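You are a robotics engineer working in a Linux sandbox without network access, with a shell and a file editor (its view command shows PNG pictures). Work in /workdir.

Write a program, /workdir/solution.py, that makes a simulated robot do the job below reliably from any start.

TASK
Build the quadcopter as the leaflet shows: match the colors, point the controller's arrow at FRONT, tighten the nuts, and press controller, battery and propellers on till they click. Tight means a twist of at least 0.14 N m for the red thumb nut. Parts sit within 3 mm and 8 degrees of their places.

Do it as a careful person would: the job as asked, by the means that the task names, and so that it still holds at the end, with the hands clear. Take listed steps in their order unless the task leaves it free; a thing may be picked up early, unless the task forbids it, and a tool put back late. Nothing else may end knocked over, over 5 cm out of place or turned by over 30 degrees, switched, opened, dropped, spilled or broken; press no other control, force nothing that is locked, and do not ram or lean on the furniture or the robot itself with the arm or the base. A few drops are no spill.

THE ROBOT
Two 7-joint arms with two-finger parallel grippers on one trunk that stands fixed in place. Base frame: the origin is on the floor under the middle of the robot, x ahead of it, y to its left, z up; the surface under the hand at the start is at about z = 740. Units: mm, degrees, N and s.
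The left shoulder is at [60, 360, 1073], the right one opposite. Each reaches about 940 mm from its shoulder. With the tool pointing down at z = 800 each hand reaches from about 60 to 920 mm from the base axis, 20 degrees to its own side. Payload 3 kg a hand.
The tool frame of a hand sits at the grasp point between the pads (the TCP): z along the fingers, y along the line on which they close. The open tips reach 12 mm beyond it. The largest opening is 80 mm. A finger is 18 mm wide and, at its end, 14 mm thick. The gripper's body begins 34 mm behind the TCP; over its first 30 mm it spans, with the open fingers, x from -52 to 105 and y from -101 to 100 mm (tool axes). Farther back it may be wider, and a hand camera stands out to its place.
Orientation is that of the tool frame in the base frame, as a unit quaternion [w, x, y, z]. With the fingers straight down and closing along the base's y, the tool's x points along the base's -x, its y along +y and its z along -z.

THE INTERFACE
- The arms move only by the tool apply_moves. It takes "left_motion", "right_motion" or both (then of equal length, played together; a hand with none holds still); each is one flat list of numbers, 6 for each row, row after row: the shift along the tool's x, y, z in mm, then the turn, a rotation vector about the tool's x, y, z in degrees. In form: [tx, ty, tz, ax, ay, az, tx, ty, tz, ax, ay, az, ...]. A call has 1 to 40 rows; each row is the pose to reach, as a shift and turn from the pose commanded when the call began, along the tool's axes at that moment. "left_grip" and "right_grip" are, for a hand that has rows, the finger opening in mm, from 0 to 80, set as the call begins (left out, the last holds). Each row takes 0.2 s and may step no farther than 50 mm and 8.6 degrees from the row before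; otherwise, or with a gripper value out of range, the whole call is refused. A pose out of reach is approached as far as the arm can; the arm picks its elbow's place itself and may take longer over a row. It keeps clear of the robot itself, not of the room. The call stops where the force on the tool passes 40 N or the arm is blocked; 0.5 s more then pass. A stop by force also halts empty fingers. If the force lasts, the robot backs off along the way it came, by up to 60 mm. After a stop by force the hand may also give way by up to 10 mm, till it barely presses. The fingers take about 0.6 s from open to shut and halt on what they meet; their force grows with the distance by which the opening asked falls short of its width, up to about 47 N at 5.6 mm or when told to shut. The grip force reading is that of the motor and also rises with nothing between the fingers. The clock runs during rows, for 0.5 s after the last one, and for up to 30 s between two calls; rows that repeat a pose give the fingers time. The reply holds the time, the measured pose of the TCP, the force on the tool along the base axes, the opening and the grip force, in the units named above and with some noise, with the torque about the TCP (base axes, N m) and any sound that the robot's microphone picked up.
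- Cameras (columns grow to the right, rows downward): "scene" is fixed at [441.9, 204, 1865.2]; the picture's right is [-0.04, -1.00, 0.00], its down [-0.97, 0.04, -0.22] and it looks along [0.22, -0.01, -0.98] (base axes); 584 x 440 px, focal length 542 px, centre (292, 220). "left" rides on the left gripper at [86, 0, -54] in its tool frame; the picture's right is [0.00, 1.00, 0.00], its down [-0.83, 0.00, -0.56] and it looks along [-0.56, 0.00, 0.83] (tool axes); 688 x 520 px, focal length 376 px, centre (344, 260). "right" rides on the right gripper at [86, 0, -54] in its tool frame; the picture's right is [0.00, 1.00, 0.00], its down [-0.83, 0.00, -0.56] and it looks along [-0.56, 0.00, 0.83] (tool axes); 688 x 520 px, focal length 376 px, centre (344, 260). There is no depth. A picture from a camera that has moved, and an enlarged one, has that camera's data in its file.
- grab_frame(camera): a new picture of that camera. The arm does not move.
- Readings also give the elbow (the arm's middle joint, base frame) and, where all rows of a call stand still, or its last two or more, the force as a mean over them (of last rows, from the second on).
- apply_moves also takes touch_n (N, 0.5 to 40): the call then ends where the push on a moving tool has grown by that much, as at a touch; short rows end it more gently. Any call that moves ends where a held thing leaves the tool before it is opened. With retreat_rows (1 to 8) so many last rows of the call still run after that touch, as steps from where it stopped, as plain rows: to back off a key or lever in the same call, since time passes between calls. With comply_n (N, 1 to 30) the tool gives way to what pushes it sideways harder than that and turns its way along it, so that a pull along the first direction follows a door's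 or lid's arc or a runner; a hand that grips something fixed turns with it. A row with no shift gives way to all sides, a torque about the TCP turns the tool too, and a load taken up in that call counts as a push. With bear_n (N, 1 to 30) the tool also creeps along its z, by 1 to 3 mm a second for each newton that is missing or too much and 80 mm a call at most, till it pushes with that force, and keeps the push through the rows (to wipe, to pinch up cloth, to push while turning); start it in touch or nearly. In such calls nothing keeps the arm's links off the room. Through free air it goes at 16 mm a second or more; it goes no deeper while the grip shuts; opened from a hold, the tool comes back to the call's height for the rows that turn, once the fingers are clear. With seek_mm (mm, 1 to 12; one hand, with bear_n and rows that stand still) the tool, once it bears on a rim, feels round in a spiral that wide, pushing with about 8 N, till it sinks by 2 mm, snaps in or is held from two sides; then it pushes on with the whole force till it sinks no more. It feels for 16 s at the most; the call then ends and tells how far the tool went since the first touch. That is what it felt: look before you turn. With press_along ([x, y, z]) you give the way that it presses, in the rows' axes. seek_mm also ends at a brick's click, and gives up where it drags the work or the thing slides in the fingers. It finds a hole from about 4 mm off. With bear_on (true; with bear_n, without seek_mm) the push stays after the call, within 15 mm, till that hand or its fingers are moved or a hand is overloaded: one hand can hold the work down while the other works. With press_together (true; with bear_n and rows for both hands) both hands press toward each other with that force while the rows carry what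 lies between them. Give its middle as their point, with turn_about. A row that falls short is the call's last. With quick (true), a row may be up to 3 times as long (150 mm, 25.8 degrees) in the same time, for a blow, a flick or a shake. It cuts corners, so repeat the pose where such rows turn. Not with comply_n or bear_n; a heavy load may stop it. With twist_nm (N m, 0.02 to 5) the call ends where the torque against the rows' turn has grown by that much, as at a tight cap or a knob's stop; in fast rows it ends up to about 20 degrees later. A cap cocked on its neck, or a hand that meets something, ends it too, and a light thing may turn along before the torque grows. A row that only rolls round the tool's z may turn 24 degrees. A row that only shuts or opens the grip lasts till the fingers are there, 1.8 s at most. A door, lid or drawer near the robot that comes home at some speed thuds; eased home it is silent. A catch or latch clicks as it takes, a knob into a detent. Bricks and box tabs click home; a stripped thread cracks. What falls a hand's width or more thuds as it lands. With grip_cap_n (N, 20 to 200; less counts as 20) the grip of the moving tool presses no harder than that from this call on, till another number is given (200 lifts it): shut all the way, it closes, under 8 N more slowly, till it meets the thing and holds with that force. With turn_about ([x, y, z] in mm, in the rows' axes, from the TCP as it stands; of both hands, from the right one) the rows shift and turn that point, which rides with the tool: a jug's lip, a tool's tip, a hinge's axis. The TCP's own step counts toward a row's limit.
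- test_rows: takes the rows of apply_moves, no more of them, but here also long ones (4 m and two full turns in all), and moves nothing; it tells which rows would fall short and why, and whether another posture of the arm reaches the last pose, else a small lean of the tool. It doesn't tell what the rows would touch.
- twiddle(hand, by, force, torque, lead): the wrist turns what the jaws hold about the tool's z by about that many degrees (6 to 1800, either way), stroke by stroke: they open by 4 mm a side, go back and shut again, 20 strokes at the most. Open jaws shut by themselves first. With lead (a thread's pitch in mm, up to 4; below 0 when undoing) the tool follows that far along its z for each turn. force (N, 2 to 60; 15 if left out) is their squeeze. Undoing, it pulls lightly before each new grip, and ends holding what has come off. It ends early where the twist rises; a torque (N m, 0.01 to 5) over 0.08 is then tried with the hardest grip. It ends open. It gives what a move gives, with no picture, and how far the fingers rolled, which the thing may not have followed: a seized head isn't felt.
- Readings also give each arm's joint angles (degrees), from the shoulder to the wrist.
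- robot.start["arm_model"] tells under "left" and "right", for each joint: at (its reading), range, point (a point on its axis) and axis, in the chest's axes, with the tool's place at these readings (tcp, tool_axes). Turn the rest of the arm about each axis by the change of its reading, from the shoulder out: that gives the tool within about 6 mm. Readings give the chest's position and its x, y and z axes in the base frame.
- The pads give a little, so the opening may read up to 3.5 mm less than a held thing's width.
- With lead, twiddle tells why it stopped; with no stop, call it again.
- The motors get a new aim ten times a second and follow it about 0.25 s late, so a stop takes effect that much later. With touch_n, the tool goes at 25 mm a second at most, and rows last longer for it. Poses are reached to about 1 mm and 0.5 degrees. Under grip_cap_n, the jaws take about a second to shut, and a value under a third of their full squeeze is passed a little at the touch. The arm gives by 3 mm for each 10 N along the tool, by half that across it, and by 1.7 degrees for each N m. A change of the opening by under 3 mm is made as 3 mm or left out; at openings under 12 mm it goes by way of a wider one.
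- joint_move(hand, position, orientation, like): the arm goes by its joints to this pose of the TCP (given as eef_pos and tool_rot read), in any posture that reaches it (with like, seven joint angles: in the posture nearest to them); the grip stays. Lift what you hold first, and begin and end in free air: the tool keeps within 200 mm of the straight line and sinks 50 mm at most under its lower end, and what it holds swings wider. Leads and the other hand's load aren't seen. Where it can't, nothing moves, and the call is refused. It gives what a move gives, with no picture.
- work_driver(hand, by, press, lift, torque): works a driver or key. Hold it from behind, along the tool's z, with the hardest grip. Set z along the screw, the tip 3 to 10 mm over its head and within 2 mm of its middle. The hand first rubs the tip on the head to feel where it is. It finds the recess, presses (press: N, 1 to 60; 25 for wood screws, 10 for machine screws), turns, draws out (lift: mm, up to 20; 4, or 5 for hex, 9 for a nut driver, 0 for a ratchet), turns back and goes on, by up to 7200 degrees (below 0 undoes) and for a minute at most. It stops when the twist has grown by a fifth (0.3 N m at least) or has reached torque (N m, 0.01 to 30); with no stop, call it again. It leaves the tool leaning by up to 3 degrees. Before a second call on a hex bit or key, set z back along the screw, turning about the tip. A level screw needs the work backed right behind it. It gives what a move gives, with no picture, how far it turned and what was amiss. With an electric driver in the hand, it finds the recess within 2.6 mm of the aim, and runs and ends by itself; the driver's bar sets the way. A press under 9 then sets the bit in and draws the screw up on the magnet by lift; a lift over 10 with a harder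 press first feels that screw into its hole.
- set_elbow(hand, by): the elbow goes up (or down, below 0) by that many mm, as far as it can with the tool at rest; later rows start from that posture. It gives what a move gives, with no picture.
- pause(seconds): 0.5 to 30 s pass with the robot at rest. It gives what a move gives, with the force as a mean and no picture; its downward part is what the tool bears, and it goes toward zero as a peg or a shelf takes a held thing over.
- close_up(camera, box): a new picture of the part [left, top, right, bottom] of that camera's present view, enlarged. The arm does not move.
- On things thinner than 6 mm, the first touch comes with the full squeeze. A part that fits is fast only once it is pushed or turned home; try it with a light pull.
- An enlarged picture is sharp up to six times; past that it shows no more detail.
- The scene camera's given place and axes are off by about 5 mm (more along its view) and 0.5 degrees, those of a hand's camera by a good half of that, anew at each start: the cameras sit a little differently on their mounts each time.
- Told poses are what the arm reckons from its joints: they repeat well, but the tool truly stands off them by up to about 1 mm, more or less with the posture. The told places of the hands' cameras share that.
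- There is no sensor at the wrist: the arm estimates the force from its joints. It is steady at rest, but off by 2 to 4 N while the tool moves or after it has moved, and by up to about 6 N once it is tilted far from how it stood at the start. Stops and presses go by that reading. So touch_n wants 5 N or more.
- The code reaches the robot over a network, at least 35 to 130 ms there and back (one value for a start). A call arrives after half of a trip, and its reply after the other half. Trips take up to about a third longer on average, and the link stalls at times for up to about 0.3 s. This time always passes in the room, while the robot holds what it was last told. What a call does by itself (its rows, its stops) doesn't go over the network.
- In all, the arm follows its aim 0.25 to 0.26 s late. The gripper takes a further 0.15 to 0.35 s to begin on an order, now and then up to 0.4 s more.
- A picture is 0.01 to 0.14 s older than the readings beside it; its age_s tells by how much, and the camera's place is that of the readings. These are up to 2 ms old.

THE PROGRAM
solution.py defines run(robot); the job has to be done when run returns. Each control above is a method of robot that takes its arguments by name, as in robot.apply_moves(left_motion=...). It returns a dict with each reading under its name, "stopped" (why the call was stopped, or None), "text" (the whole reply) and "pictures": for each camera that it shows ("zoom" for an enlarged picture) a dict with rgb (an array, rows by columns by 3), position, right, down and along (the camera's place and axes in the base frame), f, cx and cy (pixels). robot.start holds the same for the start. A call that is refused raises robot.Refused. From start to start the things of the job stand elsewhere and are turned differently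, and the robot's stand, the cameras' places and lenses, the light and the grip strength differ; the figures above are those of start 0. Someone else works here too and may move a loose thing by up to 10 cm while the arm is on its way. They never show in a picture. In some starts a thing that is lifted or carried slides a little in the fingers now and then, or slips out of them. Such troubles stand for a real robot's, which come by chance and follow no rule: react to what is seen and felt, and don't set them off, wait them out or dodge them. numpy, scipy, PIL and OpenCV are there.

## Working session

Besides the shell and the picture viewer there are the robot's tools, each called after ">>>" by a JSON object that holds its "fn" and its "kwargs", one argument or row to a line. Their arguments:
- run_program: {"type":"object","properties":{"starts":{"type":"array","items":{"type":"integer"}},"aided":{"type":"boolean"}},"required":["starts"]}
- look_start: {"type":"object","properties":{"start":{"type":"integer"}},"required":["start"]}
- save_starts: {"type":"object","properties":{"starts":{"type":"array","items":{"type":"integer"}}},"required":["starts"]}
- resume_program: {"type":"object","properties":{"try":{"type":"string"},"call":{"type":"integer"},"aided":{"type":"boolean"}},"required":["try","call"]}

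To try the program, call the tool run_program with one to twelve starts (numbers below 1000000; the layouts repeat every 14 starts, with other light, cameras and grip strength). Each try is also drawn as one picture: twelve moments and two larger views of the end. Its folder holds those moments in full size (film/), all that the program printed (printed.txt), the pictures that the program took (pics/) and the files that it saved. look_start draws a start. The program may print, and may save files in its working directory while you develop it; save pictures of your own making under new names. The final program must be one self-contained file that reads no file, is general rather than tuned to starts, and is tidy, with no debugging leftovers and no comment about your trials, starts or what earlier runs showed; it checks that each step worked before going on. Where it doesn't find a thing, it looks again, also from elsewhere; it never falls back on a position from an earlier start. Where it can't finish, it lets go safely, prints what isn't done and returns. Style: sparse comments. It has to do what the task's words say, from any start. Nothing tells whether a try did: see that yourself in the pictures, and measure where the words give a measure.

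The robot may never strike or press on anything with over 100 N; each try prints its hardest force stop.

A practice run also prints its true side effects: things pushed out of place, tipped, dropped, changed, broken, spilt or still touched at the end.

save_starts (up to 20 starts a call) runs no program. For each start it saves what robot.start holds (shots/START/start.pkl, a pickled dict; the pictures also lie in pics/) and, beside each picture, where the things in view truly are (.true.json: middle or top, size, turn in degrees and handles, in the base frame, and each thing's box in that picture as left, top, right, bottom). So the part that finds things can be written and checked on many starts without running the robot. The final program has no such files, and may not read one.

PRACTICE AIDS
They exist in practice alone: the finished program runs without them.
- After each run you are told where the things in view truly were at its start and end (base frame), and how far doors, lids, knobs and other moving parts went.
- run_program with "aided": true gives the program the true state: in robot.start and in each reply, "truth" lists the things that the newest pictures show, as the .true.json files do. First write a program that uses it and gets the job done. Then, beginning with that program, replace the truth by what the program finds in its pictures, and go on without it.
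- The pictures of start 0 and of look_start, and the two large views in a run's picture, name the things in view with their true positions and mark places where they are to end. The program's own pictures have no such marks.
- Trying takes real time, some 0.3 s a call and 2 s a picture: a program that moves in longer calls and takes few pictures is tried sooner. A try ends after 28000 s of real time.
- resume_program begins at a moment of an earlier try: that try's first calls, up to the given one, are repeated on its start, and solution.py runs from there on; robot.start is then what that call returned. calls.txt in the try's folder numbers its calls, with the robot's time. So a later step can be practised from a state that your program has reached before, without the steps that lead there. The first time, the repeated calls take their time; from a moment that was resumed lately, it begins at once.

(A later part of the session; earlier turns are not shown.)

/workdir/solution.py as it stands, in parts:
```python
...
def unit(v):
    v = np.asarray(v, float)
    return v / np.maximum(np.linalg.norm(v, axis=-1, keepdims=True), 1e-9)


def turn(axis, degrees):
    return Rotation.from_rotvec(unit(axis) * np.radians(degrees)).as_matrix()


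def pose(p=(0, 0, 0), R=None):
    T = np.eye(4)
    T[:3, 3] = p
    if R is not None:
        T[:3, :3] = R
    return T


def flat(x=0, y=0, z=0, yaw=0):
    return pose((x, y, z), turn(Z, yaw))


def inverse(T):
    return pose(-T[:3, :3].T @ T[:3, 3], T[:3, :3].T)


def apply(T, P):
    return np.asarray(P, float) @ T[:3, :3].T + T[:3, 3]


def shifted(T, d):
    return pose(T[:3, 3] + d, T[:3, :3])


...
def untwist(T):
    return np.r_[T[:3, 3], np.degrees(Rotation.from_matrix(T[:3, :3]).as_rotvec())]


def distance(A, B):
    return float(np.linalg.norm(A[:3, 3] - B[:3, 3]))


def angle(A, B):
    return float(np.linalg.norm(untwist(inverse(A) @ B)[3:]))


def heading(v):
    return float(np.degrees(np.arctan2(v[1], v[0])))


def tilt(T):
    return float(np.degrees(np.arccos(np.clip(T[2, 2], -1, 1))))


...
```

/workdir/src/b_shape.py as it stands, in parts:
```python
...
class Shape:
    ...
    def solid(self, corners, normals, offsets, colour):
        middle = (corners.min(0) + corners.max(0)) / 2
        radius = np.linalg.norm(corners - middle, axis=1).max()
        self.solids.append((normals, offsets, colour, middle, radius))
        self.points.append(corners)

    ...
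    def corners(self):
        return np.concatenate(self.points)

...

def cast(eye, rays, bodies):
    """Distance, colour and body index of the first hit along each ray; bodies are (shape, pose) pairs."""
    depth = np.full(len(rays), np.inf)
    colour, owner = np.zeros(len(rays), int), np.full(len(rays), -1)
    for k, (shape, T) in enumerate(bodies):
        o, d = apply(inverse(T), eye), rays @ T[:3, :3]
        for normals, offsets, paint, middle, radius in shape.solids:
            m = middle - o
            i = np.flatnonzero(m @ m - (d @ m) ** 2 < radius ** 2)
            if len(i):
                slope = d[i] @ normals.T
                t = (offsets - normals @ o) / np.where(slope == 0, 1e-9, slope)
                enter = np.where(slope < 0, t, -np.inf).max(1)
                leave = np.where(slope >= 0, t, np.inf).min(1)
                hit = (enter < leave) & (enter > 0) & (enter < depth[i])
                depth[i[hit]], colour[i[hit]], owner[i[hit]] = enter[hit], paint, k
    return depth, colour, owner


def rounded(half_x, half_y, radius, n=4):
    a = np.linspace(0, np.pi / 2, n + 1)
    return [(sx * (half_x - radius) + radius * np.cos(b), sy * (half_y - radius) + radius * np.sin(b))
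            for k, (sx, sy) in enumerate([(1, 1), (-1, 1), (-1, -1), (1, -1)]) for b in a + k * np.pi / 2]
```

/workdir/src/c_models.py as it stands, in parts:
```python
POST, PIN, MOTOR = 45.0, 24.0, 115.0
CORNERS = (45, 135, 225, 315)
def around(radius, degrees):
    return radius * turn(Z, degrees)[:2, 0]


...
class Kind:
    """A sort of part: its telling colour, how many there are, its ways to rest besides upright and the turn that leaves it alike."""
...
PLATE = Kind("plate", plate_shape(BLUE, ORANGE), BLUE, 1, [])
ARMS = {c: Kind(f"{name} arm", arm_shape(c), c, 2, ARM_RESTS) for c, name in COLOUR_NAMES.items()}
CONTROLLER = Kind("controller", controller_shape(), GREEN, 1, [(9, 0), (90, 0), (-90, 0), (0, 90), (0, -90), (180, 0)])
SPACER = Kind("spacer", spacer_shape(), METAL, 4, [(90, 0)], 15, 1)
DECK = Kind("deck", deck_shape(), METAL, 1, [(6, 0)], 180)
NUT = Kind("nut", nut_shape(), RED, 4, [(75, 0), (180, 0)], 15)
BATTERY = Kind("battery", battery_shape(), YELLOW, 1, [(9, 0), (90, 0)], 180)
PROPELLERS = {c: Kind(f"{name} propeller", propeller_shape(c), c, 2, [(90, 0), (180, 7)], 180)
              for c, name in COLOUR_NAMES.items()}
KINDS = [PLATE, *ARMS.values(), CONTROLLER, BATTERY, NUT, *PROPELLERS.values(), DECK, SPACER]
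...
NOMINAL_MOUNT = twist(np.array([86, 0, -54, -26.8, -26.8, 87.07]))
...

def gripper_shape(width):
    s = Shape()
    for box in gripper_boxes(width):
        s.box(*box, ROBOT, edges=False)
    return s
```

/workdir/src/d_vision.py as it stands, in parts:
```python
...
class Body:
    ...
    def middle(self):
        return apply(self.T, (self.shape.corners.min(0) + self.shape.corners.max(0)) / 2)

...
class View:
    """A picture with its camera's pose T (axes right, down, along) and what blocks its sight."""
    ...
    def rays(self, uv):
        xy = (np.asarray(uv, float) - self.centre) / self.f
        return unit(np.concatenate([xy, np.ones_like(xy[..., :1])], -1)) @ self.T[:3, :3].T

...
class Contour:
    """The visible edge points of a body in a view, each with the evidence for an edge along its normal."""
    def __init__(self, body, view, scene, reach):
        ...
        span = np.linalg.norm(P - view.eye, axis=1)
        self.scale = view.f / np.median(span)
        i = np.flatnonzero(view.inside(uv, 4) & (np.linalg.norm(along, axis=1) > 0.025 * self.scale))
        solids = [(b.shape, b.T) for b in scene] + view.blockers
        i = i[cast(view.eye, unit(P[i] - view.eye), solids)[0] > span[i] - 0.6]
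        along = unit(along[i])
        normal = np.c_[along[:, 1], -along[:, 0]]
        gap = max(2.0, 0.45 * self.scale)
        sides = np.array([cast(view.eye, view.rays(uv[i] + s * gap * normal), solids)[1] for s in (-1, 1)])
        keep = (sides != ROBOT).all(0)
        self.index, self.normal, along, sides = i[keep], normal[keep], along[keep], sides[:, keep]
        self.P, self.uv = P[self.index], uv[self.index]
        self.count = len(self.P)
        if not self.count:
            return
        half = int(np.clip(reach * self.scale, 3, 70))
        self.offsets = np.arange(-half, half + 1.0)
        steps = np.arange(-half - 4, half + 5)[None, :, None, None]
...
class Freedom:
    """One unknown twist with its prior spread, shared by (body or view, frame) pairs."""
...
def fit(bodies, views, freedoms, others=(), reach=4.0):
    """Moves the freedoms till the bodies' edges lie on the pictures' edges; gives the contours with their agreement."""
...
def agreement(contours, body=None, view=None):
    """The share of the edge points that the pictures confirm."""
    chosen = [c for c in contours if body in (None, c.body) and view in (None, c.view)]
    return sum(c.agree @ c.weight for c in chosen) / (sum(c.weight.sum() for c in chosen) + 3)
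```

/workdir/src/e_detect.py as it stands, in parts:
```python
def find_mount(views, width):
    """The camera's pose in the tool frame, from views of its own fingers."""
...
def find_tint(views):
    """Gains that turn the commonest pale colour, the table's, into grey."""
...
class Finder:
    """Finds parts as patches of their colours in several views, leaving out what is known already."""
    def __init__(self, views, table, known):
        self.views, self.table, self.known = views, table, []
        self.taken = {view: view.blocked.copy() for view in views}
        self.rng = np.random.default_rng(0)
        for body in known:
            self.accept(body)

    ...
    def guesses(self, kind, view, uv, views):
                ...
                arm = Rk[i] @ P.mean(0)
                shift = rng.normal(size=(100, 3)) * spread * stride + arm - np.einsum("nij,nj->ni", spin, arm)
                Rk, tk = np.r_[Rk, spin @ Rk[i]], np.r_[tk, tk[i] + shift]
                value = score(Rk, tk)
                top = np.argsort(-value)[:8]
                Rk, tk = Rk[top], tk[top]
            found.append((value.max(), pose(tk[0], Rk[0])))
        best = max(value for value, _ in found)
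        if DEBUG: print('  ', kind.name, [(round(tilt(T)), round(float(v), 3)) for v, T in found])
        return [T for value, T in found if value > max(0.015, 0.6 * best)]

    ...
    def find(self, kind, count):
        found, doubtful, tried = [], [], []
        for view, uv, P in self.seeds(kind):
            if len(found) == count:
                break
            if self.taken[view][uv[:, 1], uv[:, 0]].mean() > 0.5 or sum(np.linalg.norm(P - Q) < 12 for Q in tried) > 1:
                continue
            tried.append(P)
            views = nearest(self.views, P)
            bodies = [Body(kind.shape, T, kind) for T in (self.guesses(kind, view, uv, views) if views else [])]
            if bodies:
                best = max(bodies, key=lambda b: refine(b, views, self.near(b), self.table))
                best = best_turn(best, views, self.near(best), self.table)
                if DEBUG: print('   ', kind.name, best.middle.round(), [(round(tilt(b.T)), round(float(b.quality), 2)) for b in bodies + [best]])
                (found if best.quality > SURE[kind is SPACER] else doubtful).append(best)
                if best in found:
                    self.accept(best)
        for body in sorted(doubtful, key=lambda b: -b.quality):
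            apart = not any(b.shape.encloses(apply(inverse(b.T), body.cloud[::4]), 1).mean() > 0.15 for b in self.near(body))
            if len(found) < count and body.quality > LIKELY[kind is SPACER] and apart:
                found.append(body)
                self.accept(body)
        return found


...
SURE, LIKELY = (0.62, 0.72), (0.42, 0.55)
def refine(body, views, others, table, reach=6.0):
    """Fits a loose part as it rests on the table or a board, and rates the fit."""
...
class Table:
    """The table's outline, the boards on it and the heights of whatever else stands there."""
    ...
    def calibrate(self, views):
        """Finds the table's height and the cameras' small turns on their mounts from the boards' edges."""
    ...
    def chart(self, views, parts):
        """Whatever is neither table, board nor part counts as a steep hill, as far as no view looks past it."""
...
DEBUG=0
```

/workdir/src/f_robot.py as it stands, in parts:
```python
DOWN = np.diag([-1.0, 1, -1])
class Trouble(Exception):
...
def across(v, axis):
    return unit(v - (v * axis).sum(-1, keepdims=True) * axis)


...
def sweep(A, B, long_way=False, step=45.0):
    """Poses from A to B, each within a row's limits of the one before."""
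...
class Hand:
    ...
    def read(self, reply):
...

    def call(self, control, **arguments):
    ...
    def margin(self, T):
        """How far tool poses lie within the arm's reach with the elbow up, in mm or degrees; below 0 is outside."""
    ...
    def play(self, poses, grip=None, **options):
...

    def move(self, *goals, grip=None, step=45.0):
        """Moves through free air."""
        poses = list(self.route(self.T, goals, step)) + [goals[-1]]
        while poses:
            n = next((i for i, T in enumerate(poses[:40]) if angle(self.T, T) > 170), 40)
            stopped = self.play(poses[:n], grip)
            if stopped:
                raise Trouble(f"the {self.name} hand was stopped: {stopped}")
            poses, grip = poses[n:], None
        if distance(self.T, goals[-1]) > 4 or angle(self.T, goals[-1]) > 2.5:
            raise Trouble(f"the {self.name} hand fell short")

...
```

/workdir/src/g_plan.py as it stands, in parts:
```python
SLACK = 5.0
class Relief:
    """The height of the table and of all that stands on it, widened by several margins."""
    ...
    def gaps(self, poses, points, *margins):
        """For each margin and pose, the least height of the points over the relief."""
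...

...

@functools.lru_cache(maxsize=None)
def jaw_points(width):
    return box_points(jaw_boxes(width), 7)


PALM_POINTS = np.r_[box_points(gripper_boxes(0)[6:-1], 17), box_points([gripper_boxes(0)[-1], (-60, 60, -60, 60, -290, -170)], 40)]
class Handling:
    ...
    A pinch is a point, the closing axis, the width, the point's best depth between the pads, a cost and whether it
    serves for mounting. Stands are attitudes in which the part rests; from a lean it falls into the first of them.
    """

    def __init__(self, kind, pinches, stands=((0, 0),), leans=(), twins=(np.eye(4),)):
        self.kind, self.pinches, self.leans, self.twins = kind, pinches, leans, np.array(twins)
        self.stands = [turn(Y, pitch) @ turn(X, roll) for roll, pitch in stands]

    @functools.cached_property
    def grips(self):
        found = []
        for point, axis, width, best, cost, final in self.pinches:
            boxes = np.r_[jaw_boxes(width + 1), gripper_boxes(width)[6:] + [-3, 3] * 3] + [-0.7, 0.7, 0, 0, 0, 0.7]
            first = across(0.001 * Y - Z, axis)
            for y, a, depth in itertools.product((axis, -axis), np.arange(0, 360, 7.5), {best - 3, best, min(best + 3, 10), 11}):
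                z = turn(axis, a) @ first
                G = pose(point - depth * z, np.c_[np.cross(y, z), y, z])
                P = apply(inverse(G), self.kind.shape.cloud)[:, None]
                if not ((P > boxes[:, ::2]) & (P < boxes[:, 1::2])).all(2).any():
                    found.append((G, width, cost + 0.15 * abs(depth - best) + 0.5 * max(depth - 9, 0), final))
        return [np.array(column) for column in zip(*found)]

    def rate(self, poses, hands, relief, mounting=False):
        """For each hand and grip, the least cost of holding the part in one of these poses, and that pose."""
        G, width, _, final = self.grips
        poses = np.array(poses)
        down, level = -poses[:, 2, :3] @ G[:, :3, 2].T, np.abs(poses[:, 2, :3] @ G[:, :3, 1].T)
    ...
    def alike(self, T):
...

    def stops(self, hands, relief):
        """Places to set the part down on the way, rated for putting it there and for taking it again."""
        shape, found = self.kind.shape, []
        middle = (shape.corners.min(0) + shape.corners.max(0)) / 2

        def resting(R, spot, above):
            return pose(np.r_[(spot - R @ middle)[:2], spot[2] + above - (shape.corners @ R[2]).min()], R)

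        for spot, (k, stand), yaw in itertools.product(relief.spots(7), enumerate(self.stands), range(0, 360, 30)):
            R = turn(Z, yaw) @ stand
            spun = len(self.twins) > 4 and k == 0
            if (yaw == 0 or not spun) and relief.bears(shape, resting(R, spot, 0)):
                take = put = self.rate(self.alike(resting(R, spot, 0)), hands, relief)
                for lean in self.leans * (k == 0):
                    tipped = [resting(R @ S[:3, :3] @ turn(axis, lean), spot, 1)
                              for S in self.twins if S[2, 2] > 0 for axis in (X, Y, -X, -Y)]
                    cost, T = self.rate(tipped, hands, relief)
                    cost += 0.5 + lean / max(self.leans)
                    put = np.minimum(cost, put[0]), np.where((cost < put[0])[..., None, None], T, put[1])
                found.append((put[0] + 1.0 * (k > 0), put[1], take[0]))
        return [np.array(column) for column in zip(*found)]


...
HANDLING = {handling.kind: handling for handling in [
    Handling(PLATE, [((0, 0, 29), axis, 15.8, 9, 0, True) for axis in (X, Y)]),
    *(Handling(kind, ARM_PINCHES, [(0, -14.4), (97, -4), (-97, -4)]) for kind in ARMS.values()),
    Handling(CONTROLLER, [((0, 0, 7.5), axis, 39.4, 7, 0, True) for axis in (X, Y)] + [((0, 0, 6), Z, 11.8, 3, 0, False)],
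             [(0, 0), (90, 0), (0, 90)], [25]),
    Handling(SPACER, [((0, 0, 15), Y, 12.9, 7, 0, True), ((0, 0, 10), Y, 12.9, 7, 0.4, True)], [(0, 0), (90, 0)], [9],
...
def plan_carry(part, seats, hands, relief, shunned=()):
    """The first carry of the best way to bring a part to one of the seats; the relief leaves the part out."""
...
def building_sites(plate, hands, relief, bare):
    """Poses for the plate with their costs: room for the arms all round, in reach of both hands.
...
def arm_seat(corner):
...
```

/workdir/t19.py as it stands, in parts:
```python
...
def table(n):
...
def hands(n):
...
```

```bash
cd /workdir
python3 - <<'E'
s=open('src/e_detect.py').read()
s=s.replace("DEBUG=0\n","").replace("DEBUG=0","")
import re
s=re.sub(r"        if DEBUG: print\('  ', kind.name, \[\(round\(tilt\(T.*\n","",s)
s=s.replace("if DEBUG: print('   ', kind.name,","note('   ', kind.name,")
s=re.sub(r"        if DEBUG: print\('board'.*\n","",s)
s=s.replace('''        self.views, self.table, self.known = views, table, []
''','''        self.views, self.table, self.known, self.doubts = views, table, [], {}
''')
s=s.replace('''        for body in sorted(doubtful, key=lambda b: -b.quality):
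''','''        doubtful.sort(key=lambda b: -b.quality)
        self.doubts[kind] = [body.middle for body in doubtful] + tried if len(found) < count else []
        for body in doubtful:
''')
open('src/e_detect.py','w').write(s)

s=open('src/b_shape.py').read()
s=s.replace('''    @functools.cached_property
    def cloud(self):''','''    @functools.cached_property
    def ball(self):
        middle = (self.corners.min(0) + self.corners.max(0)) / 2
        return middle, np.linalg.norm(self.corners - middle, axis=1).max()

    @functools.cached_property
    def balls(self):
        return np.array([solid[3] for solid in self.solids]).reshape(-1, 3), np.array([solid[4] for solid in self.solids])

    @functools.cached_property
    def cloud(self):''')
a=s.index('def cast('); b=s.index('def rounded(')
s=s[:a]+'''def cast(eye, rays, bodies):
    """Distance and colour of the first hit along each ray; bodies are (shape, pose) pairs."""
    depth, colour = np.full(len(rays), np.inf), np.zeros(len(rays), int)
    for shape, T in bodies:
        o, d = (eye - T[:3, 3]) @ T[:3, :3], rays @ T[:3, :3]
        middles, radii = shape.balls
        near = ((middles - o) @ d.T) ** 2 > (((middles - o) ** 2).sum(1) - radii ** 2)[:, None]
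        for k in np.flatnonzero(near.any(1)):
            normals, offsets, paint, *_ = shape.solids[k]
            i = np.flatnonzero(near[k])
            slope = normals @ d[i].T + 1e-12
            t = (offsets - normals @ o)[:, None] / slope
            enter, leave = np.where(slope < 0, t, -np.inf).max(0), np.where(slope < 0, np.inf, t).min(0)
            hit = (enter < leave) & (enter > 0) & (enter < depth[i])
            depth[i[hit]], colour[i[hit]] = enter[hit], paint
    return depth, colour


'''+s[b:]
s=s.replace('''    @functools.cached_property
    def ball(self):
        middle = (self.corners.min(0) + self.corners.max(0)) / 2
        return middle, np.linalg.norm(self.corners - middle, axis=1).max()
''','''    @functools.cached_property
    def middle(self):
        return (self.corners.min(0) + self.corners.max(0)) / 2
''')
open('src/b_shape.py','w').write(s)

s=open('src/d_vision.py').read()
s=s.replace("apply(self.T, (self.shape.corners.min(0) + self.shape.corners.max(0)) / 2)","apply(self.T, self.shape.middle)")
s=s.replace('''        sides = np.array([cast(view.eye, view.rays(uv[i] + s * gap * normal), solids)[1] for s in (-1, 1)])
''','''        sides = cast(view.eye, view.rays(np.r_[uv[i] - gap * normal, uv[i] + gap * normal]), solids)[1].reshape(2, -1)
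''')
open('src/d_vision.py','w').write(s)

s=open('src/g_plan.py').read()
s=s.replace('''        middle = (shape.corners.min(0) + shape.corners.max(0)) / 2
''','').replace("(spot - R @ middle)","(spot - R @ shape.middle)")
open('src/g_plan.py','w').write(s)

s=open('src/f_robot.py').read()
a=s.index('    def move(self'); 
s=s[:a]+'''    def follow(self, poses, grip=None):
        """Moves through free air."""
        poses = list(poses) + [poses[-1]]
        goal = poses[-1]
        while poses:
            n = next((i for i, T in enumerate(poses[:40]) if angle(self.T, T) > 170), 40)
            stopped = self.play(poses[:n], grip)
            if stopped:
                raise Trouble(f"the {self.name} hand was stopped: {stopped}")
            poses, grip = poses[n:], None
        if distance(self.T, goal) > 4 or angle(self.T, goal) > 2.5:
            raise Trouble(f"the {self.name} hand fell short")

    def move(self, *goals, grip=None, step=45.0):
        self.follow(self.route(self.T, goals, step), grip)

    def settle(self, goal, grip=None):
        """A short move that ends as near the goal as the arm can."""
        for _ in range(3):
            self.move(goal, grip=grip, step=12)
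            grip = None
            if distance(self.T, goal) < 0.2 and angle(self.T, goal) < 0.15:
                break

    def feel(self, way, force=7.0, gently=8.0):
        """Shifts the tool till it touches something, slowly at the end; gives the length that is left."""
        start, length = self.T, np.linalg.norm(way)
        marks = np.r_[np.arange(0, length - gently, 5)[1:], np.arange(length, max(length - gently, 0) - 0.01, -1.6)[::-1]]
        self.play([shifted(start, unit(way) * s) for s in marks], touch_n=force)
        return length - (self.T - start)[:3, 3] @ unit(way)

    def grip(self, width):
        self.play([self.T], width)

    def rest(self, seconds=0.5):
        self.call("pause", seconds=seconds)

    def look(self, target=None, span=0):
        """A view from the hand's camera; with a target, enlarged to about span mm from top to bottom."""
        size, share = np.array(self.lens["rgb"].shape[1::-1]), 1.0
        if target is not None:
            c = apply(inverse(self.T @ self.mount), target)
            share = max(span * self.lens["f"] / c[2] / size[1], 1 / 6)
        if share > 0.85:
            return self.view(self.robot.grab_frame(camera=self.name)["pictures"][self.name])
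        half = size * share / 2
        middle = np.clip(c[:2] / c[2] * self.lens["f"] + [self.lens["cx"], self.lens["cy"]], half, size - half)
        return self.enlarge(np.r_[middle - half, middle + half])

    def enlarge(self, box):
        return self.view(self.robot.close_up(camera=self.name, box=[int(v) for v in box])["pictures"]["zoom"])

    def view(self, picture, taken=None):
        """Makes a view of a picture that was taken here, or with the same poses as another view."""
        tool = taken.tool if taken else self.T
        blockers = taken.blockers if taken else [(gripper_shape(round(hand.width)), hand.T) for hand in (self, self.other)]
        view = View(picture, tool @ self.mount, self.tint, blockers)
        view.hand, view.tool, view.picture = self, tool, picture
        return view

    def viewpoints(self, eye, target):
        """Tool poses that put the camera at eye, looking at target, for all turns about the line of sight."""
        along = unit(np.subtract(target, eye))
        right = across(Y + 0.01 * X + 0.02 * Z, along)
        R = np.c_[right, np.cross(along, right), along]
        return np.array([pose(eye, R @ turn(Z, a)) @ inverse(self.mount) for a in range(0, 360, 15)])
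'''
open('src/f_robot.py','w').write(s)
s=open('src/c_models.py').read()
s=s.replace("def gripper_shape(width):","@functools.lru_cache(maxsize=None)\ndef gripper_shape(width):")
open('src/c_models.py','w').write(s)
s=open('dev.py').read().replace("g={}","g={'note':lambda *a:None,'show':lambda *a:None}")
open('dev.py','w').write(s)
E
cat > build.py <<'E'
"""python3 build.py [extra.py ...]: concatenates src (+ extras) into solution.py; without extras, dev lines (note/show) are stripped"""
import glob,sys,re
parts=[open(f).read().strip('\n') for f in sorted(glob.glob('/workdir/src/*.py'))+sys.argv[1:]]
s='\n\n\n'.join(parts)+'\n'
if not sys.argv[1:]: s=re.sub(r'(?m)^ *(note|show)\(.*\n','',s)
open('/workdir/solution.py','w').write(s)
E
cat > src/h_scene.py <<'E'
class Bench:
    """What is known of the table and the parts, and the hands' ways over them."""

    def __init__(self, robot):
        self.hands = left, right = Hand("left", robot), Hand("right", robot)
        left.other, right.other = right, left
        self.table, self.plate, self.built, self.loose = None, None, [], []

    @property
    def frame(self):
        return [self.plate] + self.built if self.plate else []

    def relief(self, *without):
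        held = [hand.load for hand in self.hands]
        return Relief(self.table, [b for b in self.frame + self.loose if b not in without and b not in held])

    def near(self, body):
        return [b for b in self.frame + self.loose if b is not body and np.linalg.norm(b.middle - body.middle) < 150]

    def travel(self, hand, goal, grip=None):
        """Goes up, over all that is in the way and down to the goal."""
        if self.table is None:
            return hand.move(goal, grip=grip)
        points = np.r_[PALM_POINTS, jaw_points(round(hand.width)), jaw_points(round(grip or hand.width))]
        if hand.load:
            points = np.r_[points, apply(hand.hold, hand.load.shape.cloud[::3])]
        relief, routes = self.relief(), []
        inward = pose(hand.shoulder + 620 * across((hand.T + goal)[:3, 3] / 2 - hand.shoulder, Z), np.eye(3))
        for detour in (False, True):
            route = hand.route(hand.T, [goal], 12)
            if detour:
                via = route[len(route) // 2]
                route = hand.route(hand.T, [pose(np.r_[inward[:2, 3], via[2, 3]], via[:3, :3]), goal], 12)
            route = np.r_[[hand.T], route]
            lack = 10 - relief.gaps(route, points, 9)[0]
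            route[:, 2, 3] = np.maximum(route[:, 2, 3], (route[:, 2, 3] + lack)[lack > 0].max(initial=0))
            routes.append((min(hand.margin(route).min(), -3) - detour, route))
        route = max(routes, key=lambda r: r[0])[1]
        poses = list(sweep(hand.T, route[0], step=25)) + list(route[3:-1:3]) + [route[-1]] * 2
        hand.follow(poses + list(sweep(route[-1], goal, step=12)), grip)

    def station(self, hand, eyes, target, merit):
        """Takes the hand's camera to the best of the poses from which it looks at the target."""
        poses = np.concatenate([hand.viewpoints(eye, target) for eye in eyes])
        value = merit(poses) + np.minimum(hand.margin(poses), 20) / np.where(hand.margin(poses) > 0, 100, 0.1)
        if self.table:
            value -= np.maximum(25 - self.relief().gaps(poses, np.r_[PALM_POINTS, jaw_points(70)], 9)[0], 0)
        self.travel(hand, poses[value.argmax()])

    def park(self, hand):
        self.travel(hand, pose((470, 480 * hand.side, 1060), DOWN))

    def make_room(self, hand, P):
        """Sends the other hand away if this one is to work near it."""
        if (hand.T[1, 3] - hand.other.T[1, 3]) * hand.side < 250 or (P[1] - hand.other.T[1, 3]) * hand.side < 300:
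            self.park(hand.other)

    def overview(self):
        """Wide and enlarged views of the table from above."""
        wide, close, fingers = [], [], {}
        for hand, places in zip(self.hands, [(80, 300, 520), (-500, -290, -80)]):
            self.make_room(hand, (735, 0))
            for y in places:
                self.station(hand, [(735, y, 1150)], (715, y, 740), lambda T: T[:, 0, 0])
                wide.append(hand.look())
                close.append(hand.look((740, y, 750), 310))
            if self.table is None:
                h, w = hand.lens["rgb"].shape[:2]
                fingers[hand] = [hand.enlarge((x, h / 2, x + w / 2, h)) for x in (0, w / 2)]
        return wide, close, fingers

    def first_survey(self):
        start = [hand.view(hand.lens) for hand in self.hands]
        wide, close, fingers = self.overview()

        def renewed(views):
            return [view.hand.view(view.picture, view) for view in views]

        for hand in self.hands:
            hand.tint = find_tint([view for view in wide if view.hand is hand])
            hand.mount, quality = find_mount(renewed(fingers[hand]), hand.width)
            note('mount', hand.name, untwist(inverse(NOMINAL_MOUNT) @ hand.mount).round(1), round(quality, 2))
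        self.table = Table(renewed(wide), 740.0)
        self.table.calibrate(renewed(wide + start))
        self.stock(renewed(wide), renewed(close), {kind: kind.count for kind in KINDS})

    def inspect(self, P):
        """Two near views of a place."""
        hand = self.hands[int(P[1] < 0)]
        self.make_room(hand, P)
        back, views = across(hand.shoulder - P, Z), []
        for a in (-50, 50):
            eyes = [P + 260 * (turn(Z, a) @ back * np.sin(b) + Z * np.cos(b)) for b in (0.4, 0.6)]
            self.station(hand, eyes, P, lambda T: -T[:, 2, 2])
            views.append(hand.look(P, 170))
        return views

    def stock(self, wide, close, wanted):
        """Finds the parts that are not known yet, going nearer where the views leave doubt."""
        views = wide + close
        finder = Finder(views, self.table, self.frame + self.loose)
        found = {kind: finder.find(kind, count) for kind, count in wanted.items() if count}
        self.loose += sum(found.values(), [])
        self.table.chart(wide, self.frame + self.loose)
        for kind, doubts in finder.doubts.items():
            visited = []
            for P in doubts:
                unsure = [body for body in found[kind] if body.quality <= SURE[kind is SPACER]]
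                lacking = wanted[kind] - len(found[kind]) + len(unsure)
                known = [body for body in self.frame + self.loose if body not in unsure]
                taken = [body.middle for body in found[kind] if body not in unsure]
                if lacking and len(visited) < 3 and all(np.linalg.norm(P - Q) > 40 for Q in visited + taken):
                    visited.append(P)
                    near = self.inspect(P)
                    views += near
                    better = Finder(views, self.table, known).find(kind, lacking)
                    found[kind] = [body for body in found[kind] if body not in unsure] + better
                    self.loose = [body for body in self.loose if body not in unsure] + better
        self.plate = self.plate or next((body for body in self.loose if body.kind is PLATE), None)
        self.loose = [body for body in self.loose if body.kind is not PLATE]
        self.table.chart(wide, self.frame + self.loose)
        note('stock', [(b.kind.name[:8], round(b.quality, 2), round(tilt(b.T))) for b in self.loose if b.quality < 0.62 or tilt(b.T) > 30], len(self.loose))

    def watch(self, hand):
        """Sets a hand's camera to look at the frame from low on its own side."""
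        P = self.plate.T[:3, 3] + 55 * Z
        eye = P + 430 * unit([-0.15, hand.side, 0.37])
        if np.linalg.norm((hand.T @ hand.mount)[:3, 3] - eye) > 40:
            self.station(hand, [eye], P, lambda T: -T[:, 2, 2])

    def register(self, views, held=None):
        """Fits the frame, and a held part, to views; the first view sets the base. Gives their agreements."""
        frame = [body for body in self.frame if body.kind not in PROPELLERS.values()]
        others = [b for b in self.near(self.plate) + self.frame if b not in frame and b is not held]

        def whole(mm):
            return Freedom([mm, mm, 0.8, 0.2, 0.2, mm / 2], [(body, self.plate.T) for body in self.frame])

        def camera(view, mm):
            return Freedom([mm, mm, mm, 0.1, 0.1, 0.1], [(view, pose(self.plate.T[:3, 3]))])

        def in_hand(hand, share):
            return Freedom(share * np.array([2, 0.4, 1.5, 0.5, 2, 0.5]), [(held, hand.T @ pose(6 * Z))])

        fit(frame, views[:1], [whole(2.5)], others + [held] * bool(held), 6)
        for view in views[1:]:
            fit(frame, [view], [camera(view, 2)], others + [held] * bool(held), 6)
        freedoms = [whole(1)] + [camera(view, 1) for view in views[1:]]
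        freedoms += [Freedom([0.2, 0.2, 0.2, 0.2, 0.2, 1.2], [(body, body.T @ pose(-80 * X))])
                     for body in frame if body.kind in ARMS.values()]
        if held:
            fit([held], views, [in_hand(views[0].hand, 1)], others + frame, 5)
            freedoms.append(in_hand(views[0].hand, 0.6))
        contours = fit(frame + [held] * bool(held), views, freedoms, others, 2)
        show('reg', views, frame + [held] * bool(held), others)
        return agreement([c for c in contours if c.body is not held]), agreement(contours, held)
E
cat > src/i_job.py <<'E'
HOVER = 55.0
ENTRY = {**dict.fromkeys(ARMS.values(), 41), CONTROLLER: 7, SPACER: 33, DECK: 13, NUT: 10, BATTERY: 9,
         **dict.fromkeys(PROPELLERS.values(), 9)}


class Seat:
    """Where a kind of part belongs, on the plate or on an arm."""

    def __init__(self, kind, base, offset):
        self.kind, self.base, self.offset, self.part = kind, base, offset, None

    @property
    def T(self):
        return self.base.T @ self.offset

    def nearest(self, T):
        """The part's pose in the seat that is turned least from T."""
        if self.kind.period < 90:
            return self.T @ flat(yaw=heading((inverse(self.T) @ T)[:, 0]))
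        return min(HANDLING[self.kind].alike(self.T), key=lambda S: angle(S, T))


class Job(Bench):
    def pick(self, plan):
        hand, part = plan.hand, plan.part
        grasp = plan.start @ plan.grip
        up = across(Z, grasp[:3, 1])
        self.make_room(hand, grasp[:3, 3])
        self.travel(hand, shifted(grasp, HOVER * up), 80)
        part.T = plan.start
        views = [hand.look()]
        quality = refine(part, views, self.near(part), self.table)
        note('pick', part.kind.name, round(quality, 2), untwist(inverse(plan.start) @ part.T).round(1))
        show('pick', views, [part], self.near(part))
        if part.kind.period < 90:
            part.T = part.T @ flat(yaw=heading((inverse(part.T) @ plan.start)[:, 0]))
        grasp = part.T @ plan.grip
        hand.settle(shifted(grasp, (HOVER - 10) * up), plan.width + 2 * SLACK)
        left = hand.feel(grasp[:3, 3] - hand.T[:3, 3])
        if left > 2.5:
            raise Trouble("the fingers met something on the way down")
        hand.grip(0)
        note('grip', round(left, 1), hand.width, plan.width, untwist(inverse(grasp) @ hand.T).round(1))
        if not -4.5 < hand.width - plan.width < 2:
            raise Trouble(f"the {part.kind.name} is not in the fingers as it should be")
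        hand.load, hand.hold = part, inverse(hand.T) @ part.T
        hand.hold[1, 3] -= (hand.hold @ plan.grip)[1, 3]
        hand.move(shifted(hand.T, 20 * up), step=8)

    def release(self, hand, width):
        part, hand.load = hand.load, None
        hand.grip(width + 2 * SLACK)
        hand.move(shifted(hand.T, HOVER * across(Z, hand.T[:3, 1])), step=12)
        return part

    def put(self, plan):
        hand = plan.hand
        goal = plan.goal @ inverse(hand.hold)
        self.make_room(hand, goal[:3, 3])
        self.travel(hand, shifted(goal, 14 * Z))
        left = hand.feel(goal[:3, 3] - hand.T[:3, 3] - 1.0 * Z, 5)
        note('put', round(left, 1), hand.force)
        self.release(hand, plan.width)

    def place_plate(self):
        places, cost = building_sites(self.plate, self.hands, self.relief(self.plate),
                                      self.relief(self.plate, *(b for b in self.loose if b.kind in ARMS.values())))
        if cost[0] < cost.min() + 0.5:
            return
        site = places[cost.argmin()]
        plan = plan_carry(self.plate, [site @ flat(yaw=a) for a in range(0, 360, 90)], self.hands, self.relief(self.plate))
        self.pick(plan)
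        self.put(plan)
        self.register([plan.hand.look()])

    def line_up(self, hand, seat):
        """Brings the held part right over its seat."""
        part = hand.load
        low = ENTRY[part.kind] + 4
        height = max(low, max(body.cloud[:, 2].max() for body in self.frame) + 5 - seat.T[2, 3] - part.shape.corners[:, 2].min())
        height = low if part.kind in ARMS.values() else height
        return height

    def mount(self, plan, seat):
        hand, part = plan.hand, plan.part
        self.watch(hand.other)
        low = ENTRY[part.kind] + 4
        self.travel(hand, shifted(plan.goal, low * Z) @ inverse(hand.hold))
        for _ in range(4):
            views = [hand.look(), hand.other.look(part.middle * 0.4 + self.plate.T[:3, 3] * 0.0 + 0.6 * (seat.T[:3, 3] + 20 * Z), 150)]
            before = hand.hold
            quality = self.register(views, part)
            hand.hold = inverse(hand.T) @ part.T
            aim = shifted(seat.nearest(part.T), low * Z) @ inverse(hand.hold)
            note('align', np.round(quality, 2), 'hold', untwist(inverse(before) @ hand.hold).round(1), 'move', untwist(inverse(hand.T) @ aim).round(2))
            small = distance(aim, hand.T) < 0.6 and angle(aim, hand.T) < 0.7
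            hand.settle(aim)
            if small:
                break
        self.insert(hand, seat, low)
        self.release(hand, plan.width)
        self.loose.remove(part)
        self.built.append(part)
        part.T, seat.part = seat.nearest(part.T), part

    def insert(self, hand, seat, low):
        left = hand.feel(-7 * Z, 6)
        note('enter', round(left, 1), hand.force, hand.reply['stopped'])
        left = hand.feel((seat.T[2, 3] - hand.load.T[2, 3] - 2.5) * Z, 7)
        note('insert', round(hand.load.T[2, 3] - seat.T[2, 3], 1), hand.force, hand.reply['text'][-200:])

    def step(self, seats):
        for _ in range(4 * len(seats)):
            empty = [seat for seat in seats if seat.part is None]
            if not empty:
                return
            plans = [plan_carry(part, [seat.T for seat in empty if seat.kind is part.kind], self.hands, self.relief(part))
                     for part in self.loose if any(seat.kind is part.kind for seat in empty)]
            plan = min(plans, key=lambda plan: plan.cost)
            note('plan', plan.part.kind.name, plan.hand.name, round(plan.cost, 1), plan.final)
            self.watch(plan.hand.other)
            self.pick(plan)
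            if plan.final:
                self.mount(plan, min(empty, key=lambda seat: distance(seat.T, plan.goal)))
            else:
                self.put(plan)
            note('CHECK', self)

    def seats(self):
        plate = self.plate
        colours = [plate.shape.patches[a // 90 % 2] for a in CORNERS]
        arms = [Seat(ARMS[c], plate, arm_seat(a)) for a, c in zip(CORNERS, colours)]
        yield arms
        yield [Seat(CONTROLLER, plate, flat(z=32))]
        yield [Seat(SPACER, plate, flat(*around(POST, a), 32)) for a in CORNERS]
        yield [Seat(DECK, plate, flat(z=52))]
        yield [Seat(NUT, plate, flat(*around(POST, a), 55)) for a in CORNERS]
        yield [Seat(BATTERY, plate, flat(z=55))]
        yield [Seat(PROPELLERS[c], arm.part, flat(z=50)) for arm, c in zip(arms, colours)]
E
cat > x/dev.py <<'E'
import pickle, time, os, io
np.set_printoptions(suppress=True, linewidth=200)
LOG = open('dev.txt', 'w')
STATE = dict(calls=0, t=0, n=0, t0=time.time(), hard=0)

class Counting:
    def __init__(self, robot): self.__dict__['r'] = robot
    def __getattr__(self, k):
        v = getattr(self.r, k)
        if k in ('start', 'Refused'): return v
        def f(**a):
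            out = v(**a)
            STATE['calls'] += 1
            STATE['t'] = out.get('time_s', STATE['t'])
            return out
        return f

class Pk(pickle.Pickler):
    def persistent_id(self, o):
        if isinstance(o, Counting): return ('robot', 0)
        if isinstance(o, Kind) and o in KINDS: return ('kind', KINDS.index(o))
        if isinstance(o, type) and globals().get(o.__name__) is o and o.__module__ == Kind.__module__: return ('class', o.__name__)
        if isinstance(o, Shape):
            for i, k in enumerate(KINDS):
                if k.shape is o: return ('shape', i)
        if isinstance(o, dict) and 'text' in o: return ('reply', 0)

def load_state(path, robot):
    class U(pickle.Unpickler):
        def persistent_load(self, p):
            return dict(robot=lambda: robot, kind=lambda: KINDS[p[1]], shape=lambda: KINDS[p[1]].shape, reply=lambda: robot.start)[p[0]]() if p[0] != 'class' else globals()[p[1]]
    job = U(open(path, 'rb')).load()
    return job

def note(*a):
    if a[0] == 'CHECK':
        a[1].hands[0].rest()
        with open(f"ck{STATE['calls']}.pkl", 'wb') as f: Pk(f).dump(a[1])
        a = ('checkpoint',)
    print(f"[{STATE['calls']} {STATE['t']:.0f}s {time.time()-STATE['t0']:.0f}]", *a, file=LOG, flush=True)

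def show(tag, views, bodies, others):
    ims = []
    for v in views:
        im = np.clip(v.rgb * 0.95, 0, 255).astype(np.uint8)[..., ::-1].copy()
        for b in bodies:
            c = Contour(b, v, list(bodies) + list(others), 1)
            for u in c.uv if c.count else []:
                im[int(round(u[1])), int(round(u[0]))] = (255, 0, 255) if b is bodies[-1] else (0, 255, 255)
        ims.append(cv2.copyMakeBorder(im, 0, 540 - im.shape[0], 0, 0, 0) if im.shape[0] < 540 else im[:540])
    cv2.imwrite(f"s{STATE['calls']:04d}_{tag}.jpg", np.hstack(ims), [cv2.IMWRITE_JPEG_QUALITY, 93])
E
cat > x/e1.py <<'E'
def run(robot):
    job = Job(Counting(robot))
    job.first_survey()
    note('CHECK', job)
    job.place_plate()
    note('CHECK', job)
    job.gen = None
    s = job.seats()
    job.arms = next(s)
    job.step(job.arms)
E
python3 build.py x/dev.py x/e1.py; python3 -c "import solution"
```

```text
(no output)
```

>>> {"fn": "run_program", "kwargs": {
  "starts": [5]
}}

```text
start 5: the program crashed; ended at 262 s after 132 calls; force stops 0; side effects: quad arm is still touched; picture: runs/009_start5/film.png
truly, at the start (base frame, mm): quadcopter belly plate middle [694.0, -29.0, 773.0], turned -175.0 degrees; orange motor arm middle [772.0, 366.0, 777.0], turned -1.0 degrees; deck spacer middle [777.0, 443.0, 750.0], turned -151.0 degrees; blue motor arm middle [771.0, 308.0, 777.0], turned -1.0 degrees; deck spacer middle [611.0, 340.0, 758.0], turned 122.0 degrees; orange motor arm middle [739.0, 155.0, 768.0], turned 0.0 degrees; deck spacer middle [651.0, 364.0, 758.0], turned -108.0 degrees; blue motor arm middle [770.0, 250.0, 777.0], turned -1.0 degrees; deck spacer middle [759.0, 407.0, 758.0], turned 125.0 degrees; battery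 deck middle [646.0, -265.0, 754.0], turned -87.0 degrees; orange propeller middle [778.0, -309.0, 757.0], turned 3.0 degrees; red thumb nut middle [679.0, -403.0, 758.0], turned -87.0 degrees; blue propeller middle [775.0, -251.0, 757.0], turned 3.0 degrees; red thumb nut middle [680.0, -443.0, 758.0], turned -162.0 degrees; orange propeller middle [781.0, -367.0, 757.0], turned 3.0 degrees; red thumb nut middle [625.0, -406.0, 758.0], turned -87.0 degrees
truly, at the end (base frame, mm): quadcopter belly plate middle [639.0, -2.0, 773.0], turned -90.0 degrees; orange motor arm middle [587.0, 50.0, 770.0], turned 135.0 degrees; deck spacer middle [777.0, 443.0, 750.0], turned -151.0 degrees; blue motor arm middle [691.0, 50.0, 770.0], turned 45.0 degrees; deck spacer middle [611.0, 340.0, 758.0], turned 122.0 degrees; orange motor arm middle [739.0, 155.0, 768.0], turned 0.0 degrees; deck spacer middle [651.0, 364.0, 758.0], turned -108.0 degrees; blue motor arm middle [525.0, -50.0, 846.0], turned -157.0 degrees; deck spacer middle [759.0, 407.0, 758.0], turned 125.0 degrees; battery deck middle [646.0, -265.0, 754.0], turned -87.0 degrees; orange propeller middle [778.0, -309.0, 757.0], turned 3.0 degrees; blue propeller middle [775.0, -251.0, 757.0], turned 3.0 degrees; orange propeller middle [781.0, -367.0, 757.0], turned 3.0 degrees; blue propeller middle [784.0, -425.0, 757.0], turned 3.0 degrees; green flight controller middle [646.0, 189.0, 754.0], turned -1.0 degrees; yellow flight battery middle [650.0, -348.0, 760.0], turned -87.0 degrees
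Traceback (most recent call last):
  File "solution.py", line 1681, in run
    job.step(job.arms)
    ~~~~~~~~^^^^^^^^^^
  File "solution.py", line 1601, in step
    self.mount(plan, min(empty, key=lambda seat: distance(seat.T, plan.goal)))
    ~~~~~~~~~~^^^^^^^^^^^^^^^^^^^^^^^^^^^^^^^^^^^^^^^^^^^^^^^^^^^^^^^^^^^^^^^^
  File "solution.py", line 1574, in mount
    hand.settle(aim)
    ~~~~~~~~~~~^^^^^
  File "solution.py", line 1053, in settle
    self.move(goal, grip=grip, step=12)
    ~~~~~~~~~^^^^^^^^^^^^^^^^^^^^^^^^^^
  File "solution.py", line 1048, in move
    self.follow(self.route(self.T, goals, step), grip)
                ~~~~~~~~~~^^^^^^^^^^^^^^^^^^^^^
  File "solution.py", line 1019, in route
    short, long = sweep(start, goal, False, step), sweep(start, goal, True, step)
                  ~~~~~^^^^^^^^^^^^^^^^^^^^^^^^^^
  File "solution.py", line 963, in sweep
    s = np.arange(1, n + 1)[:, None] / n
        ~~~~~~~~~^^^^^^^^^^
numpy._core._exceptions._ArrayMemoryError: Unable to allocate 25.6 GiB for an array with shape (3430933568,) and data type int64
```

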